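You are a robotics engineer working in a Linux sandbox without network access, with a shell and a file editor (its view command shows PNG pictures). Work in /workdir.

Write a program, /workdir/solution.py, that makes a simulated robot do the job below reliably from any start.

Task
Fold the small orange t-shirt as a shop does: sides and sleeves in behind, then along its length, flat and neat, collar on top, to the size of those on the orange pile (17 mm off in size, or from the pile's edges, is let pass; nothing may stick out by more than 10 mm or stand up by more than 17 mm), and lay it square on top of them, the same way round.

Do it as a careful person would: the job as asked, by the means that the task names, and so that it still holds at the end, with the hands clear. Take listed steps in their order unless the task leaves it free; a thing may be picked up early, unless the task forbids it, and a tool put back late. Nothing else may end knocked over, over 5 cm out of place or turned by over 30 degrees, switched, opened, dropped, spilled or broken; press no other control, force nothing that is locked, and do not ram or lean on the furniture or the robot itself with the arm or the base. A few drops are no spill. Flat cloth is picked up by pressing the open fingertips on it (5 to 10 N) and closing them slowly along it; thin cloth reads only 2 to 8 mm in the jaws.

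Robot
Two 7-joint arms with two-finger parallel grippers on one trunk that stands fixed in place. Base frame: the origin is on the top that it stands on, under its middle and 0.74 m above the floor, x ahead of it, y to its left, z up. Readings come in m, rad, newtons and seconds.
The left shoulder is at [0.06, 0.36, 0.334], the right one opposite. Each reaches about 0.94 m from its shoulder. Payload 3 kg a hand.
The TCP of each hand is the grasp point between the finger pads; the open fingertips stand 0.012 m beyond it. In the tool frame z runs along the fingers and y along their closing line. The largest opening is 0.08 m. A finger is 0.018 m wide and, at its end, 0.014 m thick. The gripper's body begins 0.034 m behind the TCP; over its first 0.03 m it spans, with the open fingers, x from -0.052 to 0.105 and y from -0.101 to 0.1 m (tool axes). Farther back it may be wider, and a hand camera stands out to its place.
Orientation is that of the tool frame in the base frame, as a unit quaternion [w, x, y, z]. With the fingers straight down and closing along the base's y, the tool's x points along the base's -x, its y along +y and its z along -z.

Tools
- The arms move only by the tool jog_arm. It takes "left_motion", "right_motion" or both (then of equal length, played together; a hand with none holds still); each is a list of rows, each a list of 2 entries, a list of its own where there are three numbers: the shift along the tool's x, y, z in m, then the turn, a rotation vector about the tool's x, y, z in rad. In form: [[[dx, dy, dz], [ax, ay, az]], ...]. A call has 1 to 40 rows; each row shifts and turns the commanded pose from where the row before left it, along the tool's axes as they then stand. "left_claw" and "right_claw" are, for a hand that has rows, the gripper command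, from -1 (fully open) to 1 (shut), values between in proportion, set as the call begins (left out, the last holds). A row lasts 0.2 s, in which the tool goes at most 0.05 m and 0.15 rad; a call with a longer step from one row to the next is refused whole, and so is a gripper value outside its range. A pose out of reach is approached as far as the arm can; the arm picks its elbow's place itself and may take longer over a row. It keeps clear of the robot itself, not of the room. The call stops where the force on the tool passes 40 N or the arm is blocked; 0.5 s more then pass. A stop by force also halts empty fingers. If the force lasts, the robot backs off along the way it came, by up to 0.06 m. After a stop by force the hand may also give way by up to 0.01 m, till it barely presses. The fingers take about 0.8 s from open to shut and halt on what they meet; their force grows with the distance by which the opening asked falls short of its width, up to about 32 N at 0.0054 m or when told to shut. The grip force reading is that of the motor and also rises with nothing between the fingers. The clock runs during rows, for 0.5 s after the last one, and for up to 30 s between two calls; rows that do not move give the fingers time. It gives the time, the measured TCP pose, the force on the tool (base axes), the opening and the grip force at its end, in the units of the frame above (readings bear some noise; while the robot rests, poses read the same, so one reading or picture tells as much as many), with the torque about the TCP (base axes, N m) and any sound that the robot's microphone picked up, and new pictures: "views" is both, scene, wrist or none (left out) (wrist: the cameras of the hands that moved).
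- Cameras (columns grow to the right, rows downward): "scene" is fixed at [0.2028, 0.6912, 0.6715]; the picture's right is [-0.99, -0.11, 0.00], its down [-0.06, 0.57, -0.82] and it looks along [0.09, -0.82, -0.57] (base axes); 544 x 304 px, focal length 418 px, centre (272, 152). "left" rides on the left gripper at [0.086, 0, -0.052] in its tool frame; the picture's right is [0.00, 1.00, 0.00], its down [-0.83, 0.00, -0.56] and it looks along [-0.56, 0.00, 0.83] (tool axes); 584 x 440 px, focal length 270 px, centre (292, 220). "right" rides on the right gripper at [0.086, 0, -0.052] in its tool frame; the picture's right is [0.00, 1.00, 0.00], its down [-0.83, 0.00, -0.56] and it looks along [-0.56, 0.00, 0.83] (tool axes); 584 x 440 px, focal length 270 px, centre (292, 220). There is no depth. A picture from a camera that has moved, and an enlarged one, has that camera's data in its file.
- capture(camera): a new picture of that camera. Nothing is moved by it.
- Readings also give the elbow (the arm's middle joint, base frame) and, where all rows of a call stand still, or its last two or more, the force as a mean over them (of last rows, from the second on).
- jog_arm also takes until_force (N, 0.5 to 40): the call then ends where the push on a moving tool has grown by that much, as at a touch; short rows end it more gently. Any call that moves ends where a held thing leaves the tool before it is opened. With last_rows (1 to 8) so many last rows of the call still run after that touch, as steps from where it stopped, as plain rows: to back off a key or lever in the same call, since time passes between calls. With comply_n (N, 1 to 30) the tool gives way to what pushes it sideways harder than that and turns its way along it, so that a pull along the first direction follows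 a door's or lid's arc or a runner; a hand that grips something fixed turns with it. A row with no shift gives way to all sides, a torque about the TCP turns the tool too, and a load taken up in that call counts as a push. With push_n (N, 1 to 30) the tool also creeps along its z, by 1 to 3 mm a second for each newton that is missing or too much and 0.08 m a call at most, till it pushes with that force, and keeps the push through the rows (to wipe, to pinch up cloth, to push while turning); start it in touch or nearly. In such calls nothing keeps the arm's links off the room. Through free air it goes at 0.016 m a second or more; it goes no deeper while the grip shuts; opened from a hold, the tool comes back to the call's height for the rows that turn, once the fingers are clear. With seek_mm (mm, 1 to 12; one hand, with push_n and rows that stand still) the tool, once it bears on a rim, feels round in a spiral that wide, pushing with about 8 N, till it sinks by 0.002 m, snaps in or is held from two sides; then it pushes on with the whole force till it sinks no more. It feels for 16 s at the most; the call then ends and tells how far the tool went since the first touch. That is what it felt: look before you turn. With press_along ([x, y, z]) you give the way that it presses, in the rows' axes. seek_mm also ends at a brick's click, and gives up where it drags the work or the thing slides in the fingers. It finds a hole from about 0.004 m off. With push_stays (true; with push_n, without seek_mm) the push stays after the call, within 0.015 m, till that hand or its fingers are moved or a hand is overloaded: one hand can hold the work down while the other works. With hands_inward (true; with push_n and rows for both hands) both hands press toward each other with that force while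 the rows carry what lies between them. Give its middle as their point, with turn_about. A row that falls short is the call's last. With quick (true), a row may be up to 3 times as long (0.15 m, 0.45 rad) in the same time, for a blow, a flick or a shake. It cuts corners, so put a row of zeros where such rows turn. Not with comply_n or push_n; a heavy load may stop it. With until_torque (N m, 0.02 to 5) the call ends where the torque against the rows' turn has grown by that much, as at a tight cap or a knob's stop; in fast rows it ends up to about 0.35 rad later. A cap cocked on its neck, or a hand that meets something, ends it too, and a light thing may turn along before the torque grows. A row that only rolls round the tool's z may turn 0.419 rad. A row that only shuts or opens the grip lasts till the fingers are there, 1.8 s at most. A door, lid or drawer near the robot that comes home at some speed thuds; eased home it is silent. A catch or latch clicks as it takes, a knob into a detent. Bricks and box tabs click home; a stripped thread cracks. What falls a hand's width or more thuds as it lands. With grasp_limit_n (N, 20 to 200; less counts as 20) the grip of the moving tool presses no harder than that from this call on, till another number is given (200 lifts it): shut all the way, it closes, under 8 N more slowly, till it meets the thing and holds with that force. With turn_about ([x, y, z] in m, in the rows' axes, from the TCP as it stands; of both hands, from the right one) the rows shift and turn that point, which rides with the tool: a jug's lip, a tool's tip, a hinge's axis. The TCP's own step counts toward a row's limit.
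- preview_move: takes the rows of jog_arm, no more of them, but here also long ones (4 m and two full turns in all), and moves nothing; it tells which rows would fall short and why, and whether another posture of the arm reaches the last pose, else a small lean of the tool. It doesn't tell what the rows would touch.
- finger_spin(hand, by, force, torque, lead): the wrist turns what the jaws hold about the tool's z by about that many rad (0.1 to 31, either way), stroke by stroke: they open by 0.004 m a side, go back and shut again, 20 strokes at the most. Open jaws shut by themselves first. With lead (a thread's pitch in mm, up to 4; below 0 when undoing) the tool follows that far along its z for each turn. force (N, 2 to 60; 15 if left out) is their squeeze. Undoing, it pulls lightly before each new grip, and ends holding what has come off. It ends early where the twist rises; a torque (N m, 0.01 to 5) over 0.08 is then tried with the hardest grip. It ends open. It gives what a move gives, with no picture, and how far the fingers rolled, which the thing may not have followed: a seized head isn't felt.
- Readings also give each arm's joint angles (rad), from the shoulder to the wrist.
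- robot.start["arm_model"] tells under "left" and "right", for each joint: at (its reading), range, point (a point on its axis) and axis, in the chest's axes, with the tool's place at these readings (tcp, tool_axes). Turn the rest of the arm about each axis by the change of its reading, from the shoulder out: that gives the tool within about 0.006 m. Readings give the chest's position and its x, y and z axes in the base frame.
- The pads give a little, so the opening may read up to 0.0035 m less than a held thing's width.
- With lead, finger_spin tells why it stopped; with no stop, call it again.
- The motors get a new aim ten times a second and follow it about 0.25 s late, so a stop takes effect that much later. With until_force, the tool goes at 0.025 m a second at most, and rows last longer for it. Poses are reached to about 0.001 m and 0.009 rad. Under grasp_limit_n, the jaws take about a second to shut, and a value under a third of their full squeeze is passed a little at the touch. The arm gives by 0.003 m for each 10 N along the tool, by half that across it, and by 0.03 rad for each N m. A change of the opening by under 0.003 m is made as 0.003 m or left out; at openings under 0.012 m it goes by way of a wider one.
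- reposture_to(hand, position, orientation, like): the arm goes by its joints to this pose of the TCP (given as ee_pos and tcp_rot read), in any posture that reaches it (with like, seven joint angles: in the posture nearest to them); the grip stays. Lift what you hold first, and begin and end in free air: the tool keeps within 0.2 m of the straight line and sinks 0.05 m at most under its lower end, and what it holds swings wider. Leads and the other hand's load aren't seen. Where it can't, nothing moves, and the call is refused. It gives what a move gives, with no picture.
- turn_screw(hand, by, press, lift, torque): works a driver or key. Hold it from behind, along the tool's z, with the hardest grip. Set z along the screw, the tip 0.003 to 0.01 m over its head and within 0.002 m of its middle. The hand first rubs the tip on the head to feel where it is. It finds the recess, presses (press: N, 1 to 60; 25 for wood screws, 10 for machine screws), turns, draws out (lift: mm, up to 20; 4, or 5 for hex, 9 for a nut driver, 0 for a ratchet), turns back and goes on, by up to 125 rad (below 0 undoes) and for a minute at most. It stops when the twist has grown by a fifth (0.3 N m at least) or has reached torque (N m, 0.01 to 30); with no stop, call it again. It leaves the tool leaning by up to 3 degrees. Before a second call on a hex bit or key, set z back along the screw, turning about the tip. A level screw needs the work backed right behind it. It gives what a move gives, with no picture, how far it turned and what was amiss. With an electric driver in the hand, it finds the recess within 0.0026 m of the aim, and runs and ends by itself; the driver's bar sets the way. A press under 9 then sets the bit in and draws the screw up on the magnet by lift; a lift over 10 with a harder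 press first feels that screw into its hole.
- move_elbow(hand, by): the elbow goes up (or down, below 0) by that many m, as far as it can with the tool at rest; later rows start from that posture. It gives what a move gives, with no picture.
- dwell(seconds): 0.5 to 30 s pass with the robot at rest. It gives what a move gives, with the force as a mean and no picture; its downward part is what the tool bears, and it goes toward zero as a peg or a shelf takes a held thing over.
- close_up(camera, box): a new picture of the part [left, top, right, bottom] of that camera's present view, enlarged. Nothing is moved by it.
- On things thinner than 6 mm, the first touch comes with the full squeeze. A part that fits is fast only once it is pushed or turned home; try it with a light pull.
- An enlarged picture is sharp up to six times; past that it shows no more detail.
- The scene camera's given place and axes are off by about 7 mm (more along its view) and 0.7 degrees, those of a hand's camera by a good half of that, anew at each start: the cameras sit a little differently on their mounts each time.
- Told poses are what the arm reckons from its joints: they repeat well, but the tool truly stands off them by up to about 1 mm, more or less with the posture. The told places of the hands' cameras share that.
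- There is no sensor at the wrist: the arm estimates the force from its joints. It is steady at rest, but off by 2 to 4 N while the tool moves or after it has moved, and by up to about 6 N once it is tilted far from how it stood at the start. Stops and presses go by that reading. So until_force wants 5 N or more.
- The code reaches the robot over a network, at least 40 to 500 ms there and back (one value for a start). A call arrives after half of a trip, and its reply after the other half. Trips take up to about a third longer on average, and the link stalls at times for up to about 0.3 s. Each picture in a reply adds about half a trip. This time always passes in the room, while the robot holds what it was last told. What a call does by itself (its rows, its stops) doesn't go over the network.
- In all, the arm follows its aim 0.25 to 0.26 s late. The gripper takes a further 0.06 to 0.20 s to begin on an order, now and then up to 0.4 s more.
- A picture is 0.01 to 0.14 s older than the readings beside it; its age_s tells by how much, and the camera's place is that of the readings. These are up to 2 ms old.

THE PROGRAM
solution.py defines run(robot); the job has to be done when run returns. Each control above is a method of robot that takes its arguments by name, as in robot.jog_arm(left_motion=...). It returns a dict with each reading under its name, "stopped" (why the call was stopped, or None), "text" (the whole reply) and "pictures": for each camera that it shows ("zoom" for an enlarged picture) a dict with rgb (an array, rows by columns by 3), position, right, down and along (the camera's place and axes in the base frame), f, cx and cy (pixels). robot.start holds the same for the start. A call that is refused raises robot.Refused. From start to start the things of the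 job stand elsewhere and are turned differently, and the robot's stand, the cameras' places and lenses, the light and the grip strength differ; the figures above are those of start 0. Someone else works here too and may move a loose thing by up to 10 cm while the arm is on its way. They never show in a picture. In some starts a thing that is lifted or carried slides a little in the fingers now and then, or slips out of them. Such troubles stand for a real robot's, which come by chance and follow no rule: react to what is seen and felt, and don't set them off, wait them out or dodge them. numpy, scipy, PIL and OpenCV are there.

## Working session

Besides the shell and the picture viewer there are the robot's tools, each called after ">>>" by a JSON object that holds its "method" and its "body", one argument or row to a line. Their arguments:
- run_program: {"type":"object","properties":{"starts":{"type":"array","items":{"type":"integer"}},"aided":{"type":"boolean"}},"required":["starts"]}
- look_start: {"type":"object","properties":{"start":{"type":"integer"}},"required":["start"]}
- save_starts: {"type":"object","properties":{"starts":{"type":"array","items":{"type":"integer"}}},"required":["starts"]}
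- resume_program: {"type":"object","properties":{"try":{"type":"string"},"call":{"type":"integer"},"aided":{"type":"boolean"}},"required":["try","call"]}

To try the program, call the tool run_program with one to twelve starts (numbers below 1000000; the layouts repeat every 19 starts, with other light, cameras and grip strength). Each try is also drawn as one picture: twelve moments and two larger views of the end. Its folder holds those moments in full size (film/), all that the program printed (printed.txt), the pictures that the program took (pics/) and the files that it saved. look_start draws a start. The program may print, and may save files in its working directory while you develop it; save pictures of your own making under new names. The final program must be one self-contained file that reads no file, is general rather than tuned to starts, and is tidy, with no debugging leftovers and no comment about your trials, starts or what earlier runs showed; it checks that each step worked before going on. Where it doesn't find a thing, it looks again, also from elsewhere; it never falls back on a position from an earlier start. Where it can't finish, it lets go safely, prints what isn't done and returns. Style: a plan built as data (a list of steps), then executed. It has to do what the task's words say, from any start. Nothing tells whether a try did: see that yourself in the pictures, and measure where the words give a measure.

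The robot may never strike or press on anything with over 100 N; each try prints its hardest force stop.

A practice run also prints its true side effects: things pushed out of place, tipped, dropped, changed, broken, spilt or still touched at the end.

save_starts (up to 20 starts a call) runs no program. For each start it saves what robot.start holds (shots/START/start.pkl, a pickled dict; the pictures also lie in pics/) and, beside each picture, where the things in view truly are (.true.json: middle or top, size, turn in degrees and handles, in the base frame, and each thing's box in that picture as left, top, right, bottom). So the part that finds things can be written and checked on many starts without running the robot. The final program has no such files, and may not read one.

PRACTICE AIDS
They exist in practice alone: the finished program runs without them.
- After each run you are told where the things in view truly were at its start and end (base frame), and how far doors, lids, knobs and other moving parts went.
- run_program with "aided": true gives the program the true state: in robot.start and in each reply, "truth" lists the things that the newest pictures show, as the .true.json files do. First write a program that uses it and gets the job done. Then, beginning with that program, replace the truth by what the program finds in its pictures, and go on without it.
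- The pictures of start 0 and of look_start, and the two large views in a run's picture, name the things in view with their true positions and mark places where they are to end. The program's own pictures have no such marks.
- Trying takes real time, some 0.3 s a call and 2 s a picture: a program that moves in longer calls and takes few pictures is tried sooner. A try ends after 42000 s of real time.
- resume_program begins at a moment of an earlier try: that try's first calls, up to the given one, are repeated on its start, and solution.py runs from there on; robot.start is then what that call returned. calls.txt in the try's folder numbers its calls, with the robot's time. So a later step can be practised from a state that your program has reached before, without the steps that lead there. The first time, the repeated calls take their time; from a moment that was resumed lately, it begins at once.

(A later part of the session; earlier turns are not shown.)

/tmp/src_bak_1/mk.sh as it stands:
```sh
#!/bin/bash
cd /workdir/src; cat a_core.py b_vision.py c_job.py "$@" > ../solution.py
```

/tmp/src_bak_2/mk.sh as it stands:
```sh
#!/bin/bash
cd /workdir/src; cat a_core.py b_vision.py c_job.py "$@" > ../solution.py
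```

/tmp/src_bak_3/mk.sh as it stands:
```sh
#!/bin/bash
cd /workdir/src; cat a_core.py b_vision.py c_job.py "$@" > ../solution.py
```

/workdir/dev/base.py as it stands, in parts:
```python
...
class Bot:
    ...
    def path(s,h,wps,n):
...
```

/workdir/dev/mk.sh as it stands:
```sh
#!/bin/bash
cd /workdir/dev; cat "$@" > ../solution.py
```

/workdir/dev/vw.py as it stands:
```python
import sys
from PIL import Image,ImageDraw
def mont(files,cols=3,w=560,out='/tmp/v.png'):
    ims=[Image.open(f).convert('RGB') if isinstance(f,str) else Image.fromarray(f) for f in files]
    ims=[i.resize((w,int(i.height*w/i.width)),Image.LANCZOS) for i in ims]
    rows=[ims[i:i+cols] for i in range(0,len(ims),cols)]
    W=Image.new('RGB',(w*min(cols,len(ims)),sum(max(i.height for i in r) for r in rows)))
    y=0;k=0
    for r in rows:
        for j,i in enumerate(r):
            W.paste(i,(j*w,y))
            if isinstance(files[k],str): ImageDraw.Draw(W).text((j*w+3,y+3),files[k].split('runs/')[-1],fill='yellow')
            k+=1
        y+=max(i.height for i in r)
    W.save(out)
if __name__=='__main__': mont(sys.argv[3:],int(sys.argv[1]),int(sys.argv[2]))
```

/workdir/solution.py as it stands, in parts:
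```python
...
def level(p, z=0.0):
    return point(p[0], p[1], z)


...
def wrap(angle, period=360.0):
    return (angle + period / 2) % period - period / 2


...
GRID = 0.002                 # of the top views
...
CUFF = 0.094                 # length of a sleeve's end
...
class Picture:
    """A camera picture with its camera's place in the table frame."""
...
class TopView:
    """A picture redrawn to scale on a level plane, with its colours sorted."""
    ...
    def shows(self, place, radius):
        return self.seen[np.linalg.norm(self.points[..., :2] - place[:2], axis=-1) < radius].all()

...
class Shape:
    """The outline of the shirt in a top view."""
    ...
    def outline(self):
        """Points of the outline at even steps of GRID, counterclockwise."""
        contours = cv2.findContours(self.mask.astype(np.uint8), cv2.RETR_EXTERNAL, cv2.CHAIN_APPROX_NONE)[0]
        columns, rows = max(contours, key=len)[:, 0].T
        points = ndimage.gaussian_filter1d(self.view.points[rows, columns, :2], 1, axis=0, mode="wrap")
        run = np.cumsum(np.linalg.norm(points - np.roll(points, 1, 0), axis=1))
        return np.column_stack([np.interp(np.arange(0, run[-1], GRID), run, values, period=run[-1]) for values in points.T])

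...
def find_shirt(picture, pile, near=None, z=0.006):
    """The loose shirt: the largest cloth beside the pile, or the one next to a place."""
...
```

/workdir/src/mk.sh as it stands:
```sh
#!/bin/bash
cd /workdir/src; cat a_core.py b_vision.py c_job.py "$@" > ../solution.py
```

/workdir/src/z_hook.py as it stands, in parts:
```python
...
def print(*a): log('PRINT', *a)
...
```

View /tmp/v.png

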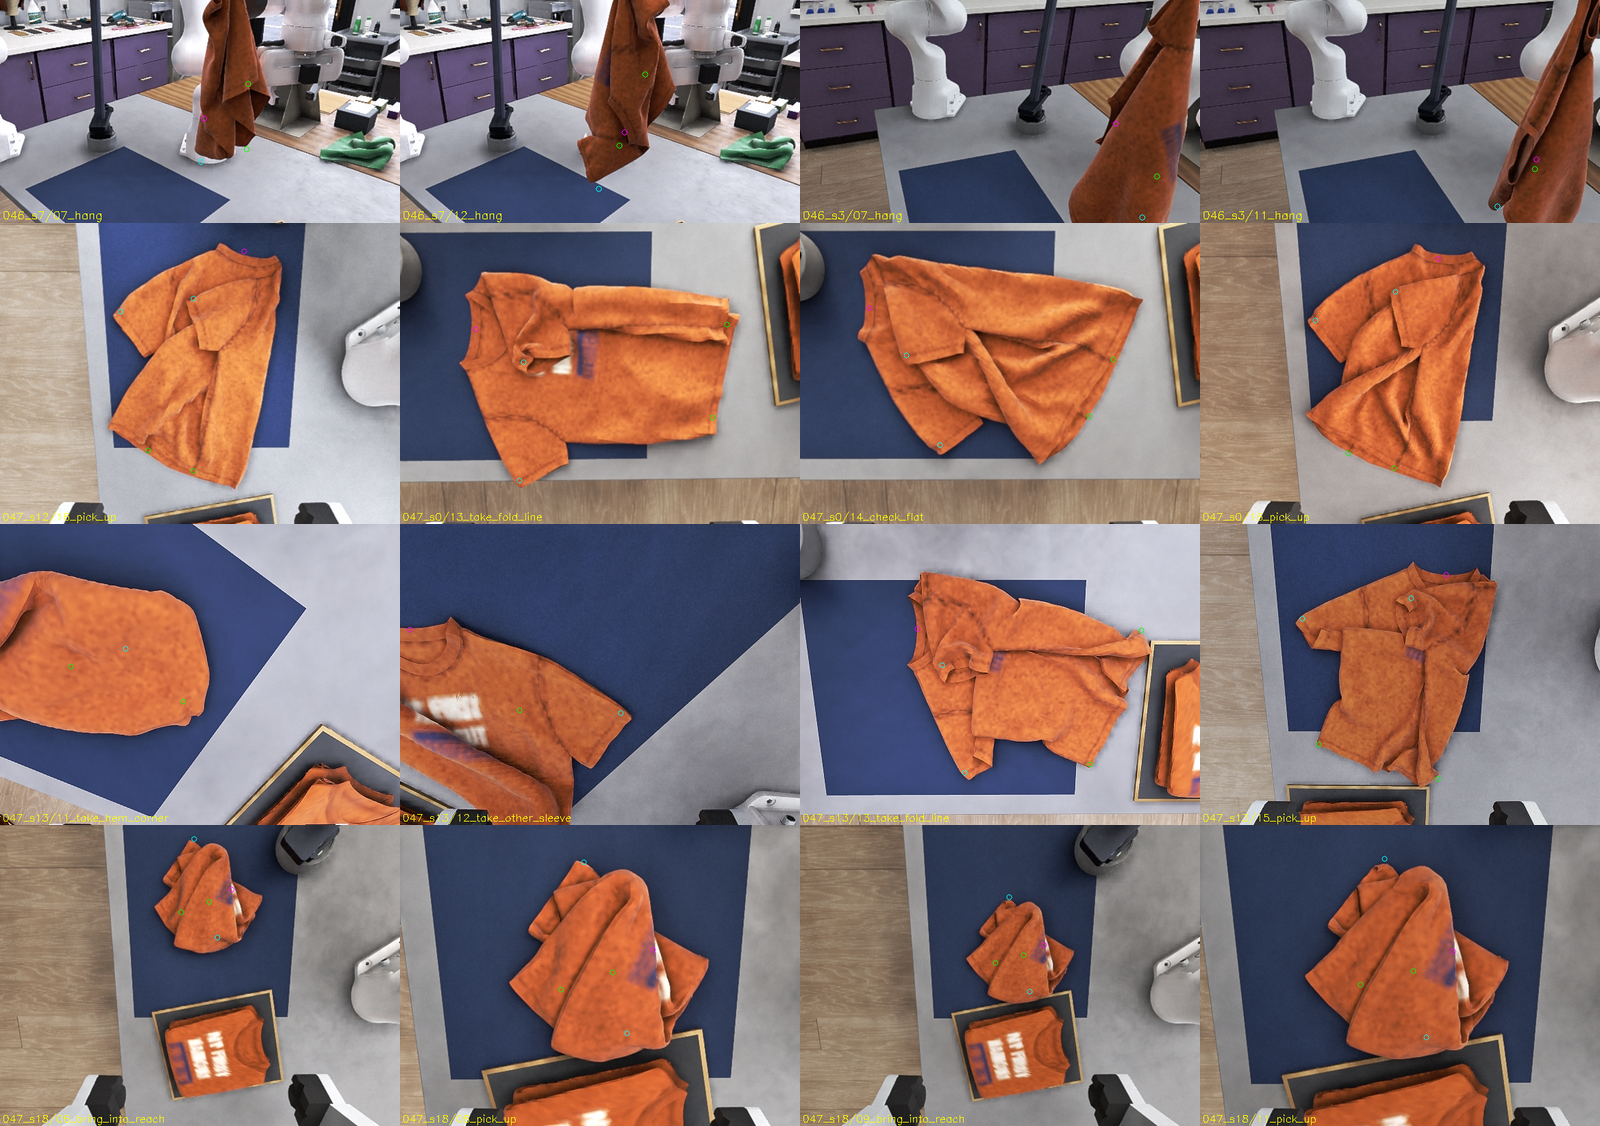

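```bash
cd /workdir; cat src/t_fl.py src/t_hang.py src/t_shake.py | cut -c1-220; grep -h "snap hang" runs/046_start{7,3,13,9}/log.txt | sed 's/  */ /g' | cut -c1-200; sed -n '/STEP pick_up call 99/,/STEP draw_out/p' runs/047_start12/log.txt | cut -c1-160
```

```text
def run(robot):
    robot.start['arm_model'] = AM
    job = Job(robot); rig = job.rig; DBG['resumed'] = True; DBG['calls'] = RESUME[0]
    st = RESUME[2]; job.table_edge = st['table_edge']; job.pushed = st['pushed']
    job.pile = Pile(Frame(*st['pile'][1][1:]), 0.228, 0.188, None); job.choose_sites(0.77)
    try:
        job.park(RIGHT); make_room(job)
        for f in (take_fold_line, lay_folded, take_fold_line, lay_folded, check_flat, take_free_side, fold_second_side, fold_hem_up, turn_packet, fetch_board, lay_on_pile): f(job)
        DBG['step'] = 'last'; find_laid(rig.look(LEFT, job.pile.frame.origin, 0.2, 0.34, job.pile.frame.angle - 90), job.pile); side_view(job)
    except Exception: log(traceback.format_exc()); snap(job, 'fail')
    log('END real %.0f' % (time.time() - DBG['t0']))

def let_go(job): raise StopIteration
def hang(job):
    rig = job.rig; F = Frame(point(0.45, -0.27), 170)
    def pose(apart, dz, yr=0, yl=0):
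        return {LEFT: (F.at(0.018, 0, 0.54 - dz), facing(-10 + yl)), RIGHT: (F.at(0.018 + apart, 0, 0.54), facing(-10 + yr))}
    first = pose(0.29, 0.095)
    rig.follow([{h: (level(0.7 * rig.position(h) + 0.3 * first[h][0], 0.18), None) for h in HANDS}, first], rest=3)
    for cfg in [(0.29, 0.095), (0.31, 0.095), (0.27, 0.095), (0.25, 0.095), (0.27, 0.065), (0.30, 0.065), (0.32, 0.065), (0.32, 0.035), (0.30, 0.035), (0.28, 0.035),
                (0.29, 0.095), (0.29, 0.095, 45), (0.29, 0.095, -45), (0.29, 0.065, -45), (0.29, 0.065, 45), (0.29, 0.065, 0, 40), (0.29, 0.065, 0, -40)]:
        rig.follow([pose(*cfg)], step=0.012, rest=5)
        snap(job, 'h' + '_'.join(str(round(x * 1000 if abs(x) < 1 else x)) for x in cfg), 'scene', [130, 0, 450, 200])
        t = [x for x in _truth(rig) if x['name'].startswith('small')]
        if t:
            P = np.array(t[0]['own_corners'] + [t[0]['neck']]) @ rig.axes; a, b = F.local(P)
            log('   CFG', cfg, ' '.join('%s(%d,%d,%d)' % (n, 1000 * a[i], 1000 * b[i], 1000 * (0.54 - P[i, 2])) for i, n in enumerate(['h', 'h', 's', 's', 'n']) if 0.54 - P[i, 2] > 0.14))
    raise StopIteration
PLAN = [Step(s.name, _wrap(hang), s.again_from) if s.action.__name__ == 'lay_flat' else s for s in PLAN]
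lay_flat = [s.action for s in PLAN if s.action.__name__ == 'hang'][0]

def depth(job, name):
    rig = job.rig; snap(job, name, 'scene', [130, 0, 450, 220])
    t = [x for x in _truth(rig) if x['name'].startswith('small')]
    if t: log('   DEPTH', name, (1000 * (rig.position(RIGHT)[2] - np.array(t[0]['own_corners'] + [t[0]['neck']])[:, 2])).astype(int), 'open', t[0]['lies_open'], 'grip', rig.now['right_grip_width'])
def run(robot):
    job = Job(robot); rig = job.rig
    x = [t for t in _truth(rig) if t['name'].startswith('small')][0]['centre'][0]
    k = int(np.argmin(np.abs(np.array(XS) - x))); log('variant', k)
    survey(job)
    pv = [(10, 0, 0.007), (10, 8, 0.004), (6, 12, 0.007)]
    for n in range(6):
        force, roll, inset = pv[(k + n) % 3]; DBG['step'] = 'pick'
        shirt = find_heap(job) if n == 0 else shirt
        shirt = job.see_shirt(RIGHT, shirt.middle, 0.21, 0.35, 0, z=0.003)
        tip, way = shirt.cuffs()[0]; R = leaning(facing(closing_yaw(way, 0)), way, roll); p = tip - inset * way
        rig.move({RIGHT: [(p + 0.07 * UP, R)]}, opening=0.032); rig.move({RIGHT: [(p + 0.022 * UP, None)]}, step=0.02)
        rig.press([RIGHT], force); z0 = rig.position(RIGHT)[2]; rig.press([RIGHT], force, shut=True)
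        log('   PINCH', (force, roll, inset), 'z %.4f %.4f' % (z0, rig.position(RIGHT)[2]), rig.now['right_grip_width'])
        if rig.now['right_grip_width'] > 0.0006: break
        rig.shift({RIGHT: [0.1 * UP]}); rig.shift({RIGHT: [0.02 * UP]}, opening=0.08)
    rig.holding.add(RIGHT)
    rig.move({RIGHT: [(level(tip, 0.1), None), (level(shirt.middle, 0.35), None), (point(0.27, -0.2, 0.6), facing(-50))]}, rest=3)
    depth(job, 'hang')
    sv = [('vert', 0.1 * UP), ('hor', 0.1 * heading(0)), ('diag', 0.1 * UP + 0.1 * heading(0)), ('vertbig', 0.145 * UP), ('horsmall', 0.06 * heading(0)), ('horbig', 0.145 * heading(0))]
    for n in range(3):
        name, stroke = sv[(k + n) % 6]
        rig.shake([RIGHT], stroke, 4); depth(job, name)
    draw_out(job); DBG['step'] = 'trail'
    job.see_shirt(LEFT, point(0.35, -0.16), 0.2, 0.3, -55, slant=18)
    log('END real %.0f' % (time.time() - DBG['t0']))
 snap hang open 0.12 top 0.575 corners [[ 0.598 -0.082 0.396] [ 0.573 -0.025 0.228] [ 0.48 -0.064 0.178] [ 0.544 -0.078 0.561] [ 0.512 -0.099 0.307]]
 snap hang open 0.13 top 0.598 corners [[ 0.607 -0.091 0.42 ] [ 0.589 -0.04 0.255] [ 0.497 -0.057 0.199] [ 0.545 -0.078 0.584] [ 0.513 -0.107 0.33 ]]
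 snap hang open 0.12 top 0.575 corners [[ 0.559 -0.033 0.395] [ 0.515 -0.045 0.225] [ 0.537 -0.139 0.165] [ 0.546 -0.093 0.558] [ 0.581 -0.123 0.305]]
 snap hang open 0.12 top 0.600 corners [[ 0.566 -0.042 0.419] [ 0.526 -0.038 0.252] [ 0.546 -0.139 0.192] [ 0.548 -0.093 0.583] [ 0.583 -0.121 0.331]]
 snap hang open 0.14 top 0.597 corners [[ 0.552 -0.049 0.242] [ 0.551 -0.124 0.088] [ 0.534 -0.026 0.113] [ 0.542 -0.077 0.586] [ 0.505 -0.124 0.338]]
 snap hang open 0.14 top 0.570 corners [[ 0.566 -0.054 0.215] [ 0.573 -0.135 0.059] [ 0.536 -0.008 0.084] [ 0.542 -0.076 0.559] [ 0.494 -0.12 0.31 ]]
 snap hang open 0.13 top 0.592 corners [[ 0.521 -0.071 0.241] [ 0.6 -0.055 0.083] [ 0.474 -0.091 0.106] [ 0.547 -0.091 0.578] [ 0.587 -0.144 0.328]]
 snap hang open 0.14 top 0.568 corners [[ 0.551 -0.047 0.213] [ 0.611 -0.083 0.055] [ 0.489 -0.083 0.08 ] [ 0.547 -0.092 0.553] [ 0.554 -0.167 0.304]]
 snap hang open 0.14 top 0.596 corners [[ 0.562 -0.057 0.24 ] [ 0.542 -0.124 0.086] [ 0.548 -0.028 0.109] [ 0.544 -0.078 0.585] [ 0.489 -0.115 0.335]]
 snap hang open 0.14 top 0.571 corners [[ 0.559 -0.079 0.21 ] [ 0.56 -0.151 0.06 ] [ 0.578 -0.011 0.084] [ 0.546 -0.082 0.56 ] [ 0.49 -0.097 0.306]]
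 snap hang open 0.13 top 0.593 corners [[ 0.516 -0.082 0.231] [ 0.606 -0.074 0.076] [ 0.47 -0.067 0.102] [ 0.547 -0.091 0.58 ] [ 0.564 -0.148 0.325]]
 snap hang open 0.14 top 0.572 corners [[ 0.536 -0.045 0.209] [ 0.588 -0.118 0.052] [ 0.491 -0.057 0.076] [ 0.546 -0.093 0.557] [ 0.539 -0.156 0.3 ]]
 snap hang open 0.22 top 0.064 corners [[ 0.277 -0.238 0.003] [ 0.269 -0.175 0.002] [ 0.344 -0.171 0.001] [ 0.148 -0.18 0.001] [ 0.257 -0.125 0.002]]
 snap hang open 0.22 top 0.064 corners [[ 0.277 -0.238 0.003] [ 0.269 -0.175 0.002] [ 0.344 -0.171 0.001] [ 0.148 -0.18 0.001] [ 0.257 -0.125 0.002]]
 snap hang open 0.22 top 0.064 corners [[ 0.277 -0.238 0.003] [ 0.269 -0.175 0.002] [ 0.344 -0.171 0.001] [ 0.148 -0.18 0.001] [ 0.257 -0.125 0.002]]
 snap hang open 0.22 top 0.064 corners [[ 0.277 -0.238 0.003] [ 0.269 -0.175 0.002] [ 0.344 -0.171 0.001] [ 0.148 -0.18 0.001] [ 0.257 -0.125 0.002]]
STEP pick_up call 99 t=214 real 1455
   pic 15_pick_up open 0.69 top 0.033 corners [[ 0.509 -0.15   0.004] [ 0.465 -0.243  0.002] [ 0.198 -0.28   0.004] [ 0.178 -0.147  0.012] [ 0.099 -0.057  0.002
   pic 16_pick_up open 0.69 top 0.033 corners [[ 0.509 -0.15   0.004] [ 0.465 -0.243  0.002] [ 0.198 -0.28   0.004] [ 0.178 -0.147  0.012] [ 0.099 -0.057  0.002
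   pinch {'r': (array([ 0.513, -0.057,  0.   ]), 143, 'z0.0160')}
   touch 108 ('r', array([ 0.514, -0.057,  0.016]), 0.0028, [0.3, -2.2, 7.9]) gap 0.173
STEP make_room call 110 t=240 real 1586 ('r', 0.0028)
STEP draw_out call 110 t=240 real 1586 ('r', 0.0028)
```

```bash
cd /workdir; src/mk.sh; cat > dev/cset.py <<'E'
"collect outlines with truth for the cuff detector"
import sys,pickle,glob,numpy as np
G={}; exec(open('/workdir/solution.py').read(),G); globals().update(G)
sys.path.insert(0,'dev'); from v2 import shirt as truth
out=[]
for f in sorted(glob.glob('runs/0[2-9]*/*.pkl')):
    n=f.split('/')[-1]
    if not any(k in n for k in('pick_up','take_hem_corner','other_sleeve','check_flat','take_fold_line','draw_','opposite')): continue
    try: d=pickle.load(open(f,'rb')); T=truth(d)
    except Exception as e: continue
    if not len(T) or 'axes' not in d: continue
    T=T@d['axes']; P=Picture(d['pic'],d['axes'])
    try: s=find_shirt(P,None,level(T.mean(0)),0.003)
    except Exception as e: continue
    if len(s.points)<2000: continue
    out.append((f,T,np.packbits(s.mask),np.packbits(s.view.seen),s.mask.shape))
pickle.dump(out,open('/tmp/cset.pkl','wb')); print(len(out))
E
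time python3 dev/cset.py
```

```text
470
real	0m13.824s
user	0m12.006s
sys	0m1.691s
```

```bash
cd /workdir; cat > dev/cev.py <<'E'
import sys,pickle,numpy as np,cv2
G={}; exec(open('/workdir/solution.py').read(),G); globals().update(G)
sys.path.insert(0,'dev'); from vw import mont
x,y=np.meshgrid(np.arange(-0.15,1.0,GRID),np.arange(-0.65,0.2,GRID),indexing='ij'); PTS=np.stack([x,y,0*x],-1)
def load():
    for f,T,m,s,sh in pickle.load(open('/tmp/cset.pkl','rb')):
        v=TopView.__new__(TopView); v.points=PTS; v.seen=np.unpackbits(s)[:sh[0]*sh[1]].reshape(sh)>0
        yield f,T,Shape(v,np.unpackbits(m)[:sh[0]*sh[1]].reshape(sh)>0)
def cands(s):
    o=s.outline(); n=len(o); found=[]
    idx=np.arange(n)
    for count in range(38,57,2):
        run=o[(idx[:,None]+np.arange(-8,count+9))%n]; e=run[:,8:-8]
        ang=lambda v:np.degrees(np.arctan2(v[:,1],v[:,0]))
        ch=e[:,-1]-e[:,0]; L=np.linalg.norm(ch,axis=1); al=ang(ch)
        t0=wrap(al-ang(e[:,0]-run[:,0])); t1=wrap(ang(run[:,-1]-e[:,-1])-al)
        nrm=np.stack([-ch[:,1],ch[:,0]],1)/L[:,None]; bow=np.abs(((e-e[:,:1])*nrm[:,None]).sum(-1)).max(1)
        for i in np.nonzero((np.minimum(t0,t1)>25)&(bow<0.012))[0]: found.append((t0[i],t1[i],bow[i],L[i],e[i,0],e[i,-1],al[i]))
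    return found
if __name__=='__main__':
    rows=[];ims=[]
    for f,T,s in load():
        c=cands(s); sc=[min(a,b)+min(max(a,b),95)-8000*bow-1000*max(abs(L-CUFF)-0.006,0) for a,b,bow,L,*_ in c]
        seen=[]
        for i in np.argsort(sc)[::-1]:
            a,b,bow,L,p,q,al=c[i]
            if sc[i]<60: break
            mid=(p+q)/2
            if any(np.linalg.norm(mid-m)<0.05 for m in seen): continue
            seen.append(mid)
            if not(s.view.shows(p,0.012) and s.view.shows(q,0.012)): continue
            ar=[(np.linalg.norm(s.points-k,axis=1)<0.06).sum()*GRID**2/(np.pi*0.06**2) for k in(p,q)]
            d=[np.linalg.norm(T[2:4,:2]-k,axis=1).min() for k in(p,q)]; up=int(ar[1]<ar[0])
            lab='ok' if d[up]<0.03 else 'swap' if d[1-up]<0.03 else 'no'
            rows.append((f,lab,sc[i],(a,b)[up],(a,b)[1-up],bow,L,ar[up],ar[1-up],p,q))
    pickle.dump(rows,open('/tmp/crows.pkl','wb'))
    for lo,hi in((60,80),(80,90),(90,100),(100,110),(110,120),(120,140),(140,300)):
        print(lo,hi,{k:sum(1 for r in rows if r[1]==k and lo<=r[2]<hi) for k in('ok','swap','no')})
    for k in('ok','swap','no'):
        A=np.array([r[2:9] for r in rows if r[1]==k]); print(k,len(A)); print(np.percentile(A,[3,15,50,85,97],axis=0).round(3))
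    for r in rows:
        if '047_start0/16' in r[0] or '047_start12/1[56]' in r[0] or '047_start12/15' in r[0] or '047_start13/15' in r[0]: print(r[:2],np.round(r[2:9],3))
E
python3 - <<'E'
import numpy as np; np.set_printoptions(suppress=True)
import sys; sys.argv=['x']; __name__='__main__'; exec(open('/workdir/dev/cev.py').read())
E
```

```text
60 80 {'ok': 46, 'swap': 12, 'no': 159}
80 90 {'ok': 19, 'swap': 6, 'no': 75}
90 100 {'ok': 11, 'swap': 1, 'no': 58}
100 110 {'ok': 22, 'swap': 0, 'no': 60}
110 120 {'ok': 46, 'swap': 1, 'no': 12}
120 140 {'ok': 75, 'swap': 3, 'no': 12}
140 300 {'ok': 22, 'swap': 0, 'no': 0}
ok 241
[[ 63.288  55.18   36.433   0.002   0.073   0.266   0.341]
 [ 74.866  66.933  53.436   0.002   0.08    0.289   0.387]
 [115.189  74.522  72.034   0.004   0.089   0.315   0.419]
 [136.089  80.987  87.296   0.006   0.091   0.335   0.474]
 [144.418  92.459  92.769   0.009   0.099   0.363   0.589]]
swap 23
[[ 61.817  51.013  25.872   0.002   0.067   0.25    0.353]
 [ 67.439  62.871  27.692   0.003   0.077   0.27    0.398]
 [ 79.755  82.824  47.818   0.006   0.086   0.31    0.456]
 [110.694  93.914  89.863   0.008   0.09    0.357   0.538]
 [125.572 108.736 116.129   0.009   0.098   0.446   0.591]]
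no 376
[[ 61.043  49.441  25.669   0.002   0.061   0.22    0.315]
 [ 66.303  67.03   35.771   0.003   0.068   0.235   0.346]
 [ 84.151  80.887  55.85    0.005   0.087   0.291   0.402]
 [103.334  92.189 122.122   0.008   0.105   0.346   0.485]
 [122.128 105.174 143.366   0.01    0.11    0.412   0.55 ]]
('runs/047_start0/16_pick_up.pkl', 'ok') [82.412 74.204 31.799  0.002  0.083  0.311  0.577]
('runs/047_start12/15_pick_up.pkl', 'ok') [96.123 70.043 65.135  0.005  0.086  0.316  0.626]
('runs/047_start12/15_pick_up.pkl', 'no') [64.669 61.58  51.819  0.006  0.104  0.315  0.38 ]
('runs/047_start13/15_pick_up.pkl', 'no') [83.858 91.064 26.691  0.003  0.079  0.283  0.507]
('runs/047_start13/15_pick_up.pkl', 'no') [79.875 80.921 27.088  0.002  0.111  0.282  0.439]
```

```bash
cd /workdir; cat > /tmp/q.py <<'E'
import sys,pickle,numpy as np; np.set_printoptions(suppress=True,linewidth=200)
sys.path.insert(0,'/workdir/dev'); sys.argv=['x']
from cev import *
data=[(f,T,s,cands(s)) for f,T,s in load()]
pre=[]
for f,T,s,c in data:
    out=[]
    for a,b,bow,L,p,q,al in c:
        if bow>0.009 or not 0.072<L<0.106 or max(a,b)<55: continue
        out.append((a,b,bow,L,p,q,al))
    pre.append(out)
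def run(score,thr):
    cnt={'ok':0,'swap':0,'no':0}; bad=[]
    for (f,T,s,_),c in zip(data,pre):
        sc=[score(*k[:4]) for k in c]; seen=[]
        for i in np.argsort(sc)[::-1]:
            if sc[i]<thr: break
            a,b,bow,L,p,q,al=c[i]; mid=(p+q)/2
            if any(np.linalg.norm(mid-m)<0.05 for m in seen): continue
            seen.append(mid)
            if not(s.view.shows(p,0.012) and s.view.shows(q,0.012)): continue
            ar=[(np.linalg.norm(s.points-k,axis=1)<0.06).sum()*GRID**2/(np.pi*0.06**2) for k in(p,q)]
            d=[np.linalg.norm(T[2:4,:2]-k,axis=1).min() for k in(p,q)]; up=int(ar[1]<ar[0])
            lab='ok' if d[up]<0.03 else 'swap' if d[1-up]<0.03 else 'no'
            bad.append((f,lab,sc[i],(a,b)[up],(a,b)[1-up],bow,L,ar[up],ar[1-up],np.linalg.norm(T[4,:2]-mid),p,q))
    return bad
score=lambda a,b,bow,L: min(a,b,75)+min(max(a,b),75)-2*max(max(a,b)-95,0)-8000*bow-2000*max(abs(L-0.089)-0.005,0)
R=run(score,60); pickle.dump(R,open('/tmp/crows.pkl','wb'))
for lo,hi in((60,70),(70,80),(80,90),(90,100),(100,110),(110,120),(120,300)):
    print(lo,hi,{k:sum(1 for r in R if r[1]==k and lo<=r[2]<hi) for k in('ok','swap','no')},{k:sum(1 for r in R if r[1]==k and lo<=r[2]<hi and 0.275<r[7]<0.37) for k in('ok','swap','no')},'collar',sum(1 for r in R if r[1]=='no' and lo<=r[2]<hi and r[9]<0.04))
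for r in R:
    if r[1]!='ok' and r[2]>95: print(r[0][5:],r[1],np.round(r[2:10],3))
E
time python3 /tmp/q.py
```

```text
60 70 {'ok': 18, 'swap': 3, 'no': 57} {'ok': 16, 'swap': 3, 'no': 38} collar 4
70 80 {'ok': 13, 'swap': 4, 'no': 64} {'ok': 13, 'swap': 3, 'no': 34} collar 3
80 90 {'ok': 17, 'swap': 5, 'no': 49} {'ok': 13, 'swap': 5, 'no': 18} collar 2
90 100 {'ok': 8, 'swap': 1, 'no': 16} {'ok': 8, 'swap': 1, 'no': 13} collar 3
100 110 {'ok': 32, 'swap': 0, 'no': 13} {'ok': 28, 'swap': 0, 'no': 10} collar 0
110 120 {'ok': 51, 'swap': 0, 'no': 3} {'ok': 49, 'swap': 0, 'no': 3} collar 0
120 300 {'ok': 78, 'swap': 2, 'no': 4} {'ok': 77, 'swap': 2, 'no': 4} collar 0
022_start15/04_take_opposite_corner.pkl swap [121.066  78.049  80.87    0.004   0.086   0.297   0.389   0.04 ]
022_start2/11_pick_up.pkl no [112.924  67.191  80.835   0.004   0.087   0.286   0.372   0.173]
025_start0/03_pick_up.pkl no [95.357 73.032 50.617  0.003  0.082  0.318  0.328  0.033]
031_start15/09_pick_up.pkl no [109.117  63.328  70.055   0.002   0.079   0.401   0.416   0.242]
031_start15/12_pick_up.pkl no [108.264  63.739  69.771   0.002   0.079   0.404   0.424   0.244]
031_start2/13_pick_up.pkl no [106.792  78.221  65.203   0.004   0.09    0.323   0.419   0.098]
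045_start13/09_pick_up.pkl no [102.137  77.924  57.427   0.003   0.082   0.215   0.388   0.189]
045_start7/25_pick_up.pkl no [95.068 87.669 81.077  0.007  0.085  0.317  0.326  0.101]
047_start0/32_take_hem_corner.pkl no [104.652  70.276  57.635   0.003   0.09    0.31    0.319   0.297]
047_start0/33_pick_up.pkl no [101.487  63.171  60.239   0.003   0.086   0.316   0.319   0.277]
047_start0/44_take_hem_corner.pkl no [129.553  71.27   71.55    0.002   0.087   0.301   0.332   0.254]
047_start0/45_pick_up.pkl no [107.173  67.587  55.811   0.002   0.082   0.309   0.328   0.257]
047_start12/26_take_hem_corner.pkl no [109.992  74.834  66.711   0.002   0.101   0.302   0.318   0.194]
047_start12/28_pick_up.pkl no [111.685  76.582  87.23    0.004   0.08    0.331   0.364   0.112]
047_start12/36_pick_up.pkl no [97.158 92.529 60.331  0.002  0.075  0.31   0.357  0.23 ]
047_start12/37_pick_up.pkl no [108.475  71.526  49.662   0.001   0.095   0.354   0.357   0.28 ]
047_start12/37_pick_up.pkl no [101.741  86.489  60.116   0.002   0.075   0.304   0.357   0.23 ]
047_start18/17_take_hem_corner.pkl swap [120.869  65.908  74.205   0.002   0.094   0.31    0.416   0.169]
047_start18/19_pick_up.pkl no [104.702  75.377  48.125   0.002   0.09    0.301   0.447   0.171]
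047_start18/26_take_hem_corner.pkl no [123.422  68.559  70.452   0.002   0.095   0.294   0.337   0.226]
047_start18/26_take_hem_corner.pkl no [101.143  72.11   68.494   0.005   0.096   0.297   0.387   0.187]
047_start18/27_pick_up.pkl no [120.097  79.69   72.928   0.002   0.079   0.294   0.367   0.167]
047_start18/27_pick_up.pkl no [111.506  66.92   69.05    0.003   0.091   0.303   0.346   0.232]
047_start18/28_pick_up.pkl no [128.233  75.256  81.028   0.002   0.079   0.296   0.352   0.164]
047_start18/38_pick_up.pkl no [103.698  69.415  63.892   0.002   0.078   0.303   0.373   0.063]
047_start18/39_pick_up.pkl no [99.792 79.359 48.693  0.003  0.084  0.303  0.382  0.063]
real	0m14.321s
user	0m12.370s
sys	0m2.242s
```

```bash
cd /workdir; grep -h "^10[0-4] " runs/047_start3/poses.txt | sed -e 's/ F \[[^]]*\]//g; s/  */ /g'; echo; grep -h "^9[0-6] " runs/047_start2/poses.txt | sed -e 's/ F \[[^]]*\]//g; s/  */ /g'; echo; grep -h "^10[1-6] " runs/047_start9/poses.txt | sed -e 's/ F \[[^]]*\]//g; s/  */ /g'; echo;  grep -h "^1\(49\|5[0-4]\) " runs/047_start7/poses.txt | sed -e 's/ R .*//; s/  */ /g'; grep -h "^7[6-9] \|^80 " runs/047_start7/poses.txt | sed -e 's/ F \[[^]]*\]//g; s/  */ /g'; python3 dev/v2.py 3 500 runs/047_start7/2[34]*.pkl runs/047_start3/1[56]*.pkl runs/047_start2/12*.pkl runs/047_start9/14*.pkl
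```

```text
100 fold_hem_up jog_arm L [ 0.475 -0.211 0.021] [ 0.05 0.46 0.28 2.46 -0.1 0.28 -0.41] w 0.0476 R [ 0.472 -0.354 0.02 ] [ 0.67 0.91 0.04 1.49 -0.06 0.85 -1.59] w 0.0476
101 fold_hem_up jog_arm L [ 0.475 -0.211 0.016] [ 0.05 0.47 0.27 2.46 -0.1 0.27 -0.41] w 0.0476 R [ 0.471 -0.354 0.016] [ 0.67 0.92 0.04 1.49 -0.06 0.83 -1.59] w 0.0473
102 fold_hem_up jog_arm L [ 0.474 -0.211 0.015] [ 0.05 0.48 0.27 2.46 -0.1 0.26 -0.41] w 0.0038 R [ 0.471 -0.353 0.015] [ 0.66 0.92 0.05 1.49 -0.05 0.83 -1.59] w 0.0032
103 fold_hem_up jog_arm L [ 0.263 -0.206 0.124] [-0.67 0.56 1.41 2.59 -0.95 0.71 0.72] w 0.0035 R [ 0.247 -0.347 0.121] [ 0.56 0.15 0.11 2.52 -0.04 0.48 -1.63] w 0.0028

90 fold_hem_up jog_arm L [ 0.469 -0.207 0.02 ] [ 0.06 0.45 0.27 2.48 -0.11 0.27 -0.39] w 0.0477 R [ 0.467 -0.348 0.021] [ 0.67 0.89 0.05 1.52 -0.06 0.83 -1.59] w 0.048
91 fold_hem_up jog_arm L [ 0.469 -0.206 0.016] [ 0.07 0.46 0.26 2.48 -0.12 0.26 -0.39] w 0.0477 R [ 0.467 -0.348 0.016] [ 0.67 0.9 0.05 1.52 -0.06 0.82 -1.59] w 0.048
92 fold_hem_up jog_arm L [ 0.468 -0.207 0.017] [ 0.06 0.46 0.27 2.48 -0.11 0.26 -0.38] w 0.0071 R [ 0.467 -0.348 0.015] [ 0.67 0.9 0.05 1.52 -0.06 0.81 -1.59] w 0.0047
93 fold_hem_up jog_arm L [ 0.194 -0.2 0.04 ] [ 0.56 0.36 0.36 2.59 -0.54 0.25 0.62] w 0.0068 R [ 0.191 -0.344 0.039] [ 0.62 0.3 0.03 2.67 -0.08 0.18 -1.61] w 0.0047
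94 fold_hem_up jog_arm L [ 0.195 -0.2 0.04 ] [ 0.55 0.36 0.37 2.59 -0.52 0.26 0.6 ] w 0.0257 R [ 0.191 -0.344 0.039] [ 0.62 0.3 0.04 2.67 -0.08 0.18 -1.61] w 0.0264
95 fold_hem_up jog_arm L [ 0.159 -0.198 0.089] [ 0.49 0.22 0.56 2.61 -0.32 0.37 0.53] w 0.0257 R [ 0.156 -0.343 0.099] [ 0.28 0.03 0.38 2.81 -0.04 0.32 -1.65] w 0.0264
96 fold_hem_up jog_arm L [ 0.161 -0.159 0.149] [ 0.44 -0.11 0.73 2.74 0.16 0.5 0.22] w 0.0797 R [ 0.154 -0.383 0.159] [ 0.26 -0.18 0.32 2.79 0.12 0.52 -1.87] w 0.0797

101 fold_hem_up jog_arm L [ 0.461 -0.208 0.019] [ 0.1 0.45 0.26 2.49 -0.07 0.26 -0.42] w 0.0485 R [ 0.457 -0.35 0.017] [ 0.66 0.87 0.05 1.57 -0.07 0.8 -1.57] w 0.0481
102 fold_hem_up jog_arm L [ 0.461 -0.208 0.017] [ 0.1 0.46 0.25 2.49 -0.07 0.25 -0.41] w 0.0028 R [ 0.457 -0.35 0.016] [ 0.66 0.88 0.05 1.57 -0.07 0.8 -1.57] w 0.0046
103 fold_hem_up jog_arm L [ 0.188 -0.2 0.04 ] [ 0.64 0.35 0.3 2.59 -0.46 0.24 0.57] w 0.0025 R [ 0.182 -0.339 0.038] [ 0.62 0.3 0.04 2.7 -0.08 0.14 -1.58] w 0.0046
104 fold_hem_up jog_arm L [ 0.188 -0.2 0.04 ] [ 0.64 0.35 0.3 2.59 -0.46 0.24 0.57] w 0.0255 R [ 0.182 -0.339 0.038] [ 0.62 0.3 0.04 2.7 -0.08 0.14 -1.58] w 0.0255
105 fold_hem_up jog_arm L [ 0.153 -0.199 0.1 ] [ 0.08 0.29 0.95 2.58 -0.56 0.45 0.71] w 0.0255 R [ 0.147 -0.338 0.098] [ 0.56 0.01 0.12 2.85 0. 0.28 -1.65] w 0.0255
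106 fold_hem_up jog_arm L [ 0.155 -0.158 0.16 ] [ 0.07 -0.26 1.16 2.72 0.44 0.58 0.02] w 0.08 R [ 0.145 -0.377 0.158] [ 0.51 -0.2 0.06 2.83 0.02 0.51 -1.77] w 0.0798

149 return_board reposture_to L [ 0.65 -0.091 0.258] [-0.18 0.06 0.04 2.15 0.15 1.31 0.33] w 0.0797 F [-1.7 1.5 0.6]
150 return_board close_up L [ 0.65 -0.091 0.258] [-0.18 0.06 0.04 2.15 0.15 1.31 0.33] w 0.0797 F [-1.7 1.5 0.6]
151 return_board reposture_to L [ 0.448 -0.024 0.155] [ 0.28 -0.33 -0.03 2.91 -0.13 0.83 -2.3 ] w 0.0797 F [-1.6 -0.5 0.5]
152 return_board jog_arm L [ 0.447 -0.025 0.075] [ 0.25 -0.03 -0.03 2.95 -0.2 0.44 -2.23] w 0.0797 F [0.4 1.6 1.6]
153 return_board jog_arm L [ 0.448 -0.025 0.024] [ 0.26 0.21 -0.06 2.9 -0.32 0.25 -2.13] w 0.0797 F [-2.3 0.7 2.8]
154 return_board jog_arm L [ 0.447 -0.025 0.144] [ 0.25 -0.32 0. 2.95 -0.12 0.72 -2.3 ] w 0.0797 F [0. 1.7 1.3]
76 lay_folded jog_arm L [ 0.451 -0.501 0.409] [ 0.48 0.48 0.13 1.25 -0.07 1.26 1.24] w 0.003 R [ 0.079 -0.443 0.408] [ 0.85 -0.82 -0.4 2.54 -0.3 1.4 -3.15] w 0.0035
77 lay_folded jog_arm L [ 0.524 -0.052 0.021] [ 0.22 0.3 -0.16 2.77 -0.34 0.16 1.03] w 0.003 R [0.153 0.008 0.022] [ 0.85 0.61 0.7 2.4 1.26 -0.12 -3.64] w 0.0035
78 lay_folded jog_arm L [ 0.524 -0.052 0.02 ] [ 0.21 0.3 -0.16 2.77 -0.34 0.16 1.03] w 0.0259 R [0.154 0.008 0.024] [ 0.87 0.6 0.69 2.41 1.26 -0.11 -3.63] w 0.025
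79 lay_folded jog_arm L [ 0.536 -0.053 0.08 ] [ 0.16 0.08 -0.11 2.8 -0.27 0.35 0.93] w 0.0261 R [0.142 0.009 0.082] [ 0.93 0.33 0.63 2.54 1.07 0.05 -3.32] w 0.0254
80 lay_folded jog_arm L [ 0.576 -0.059 0.14 ] [ 0.12 -0.05 -0.12 2.71 -0.2 0.56 0.8 ] w 0.08 R [0.115 0.014 0.123] [ 0.96 0.14 0.66 2.64 1.06 0.14 -3.2 ] w 0.08
```

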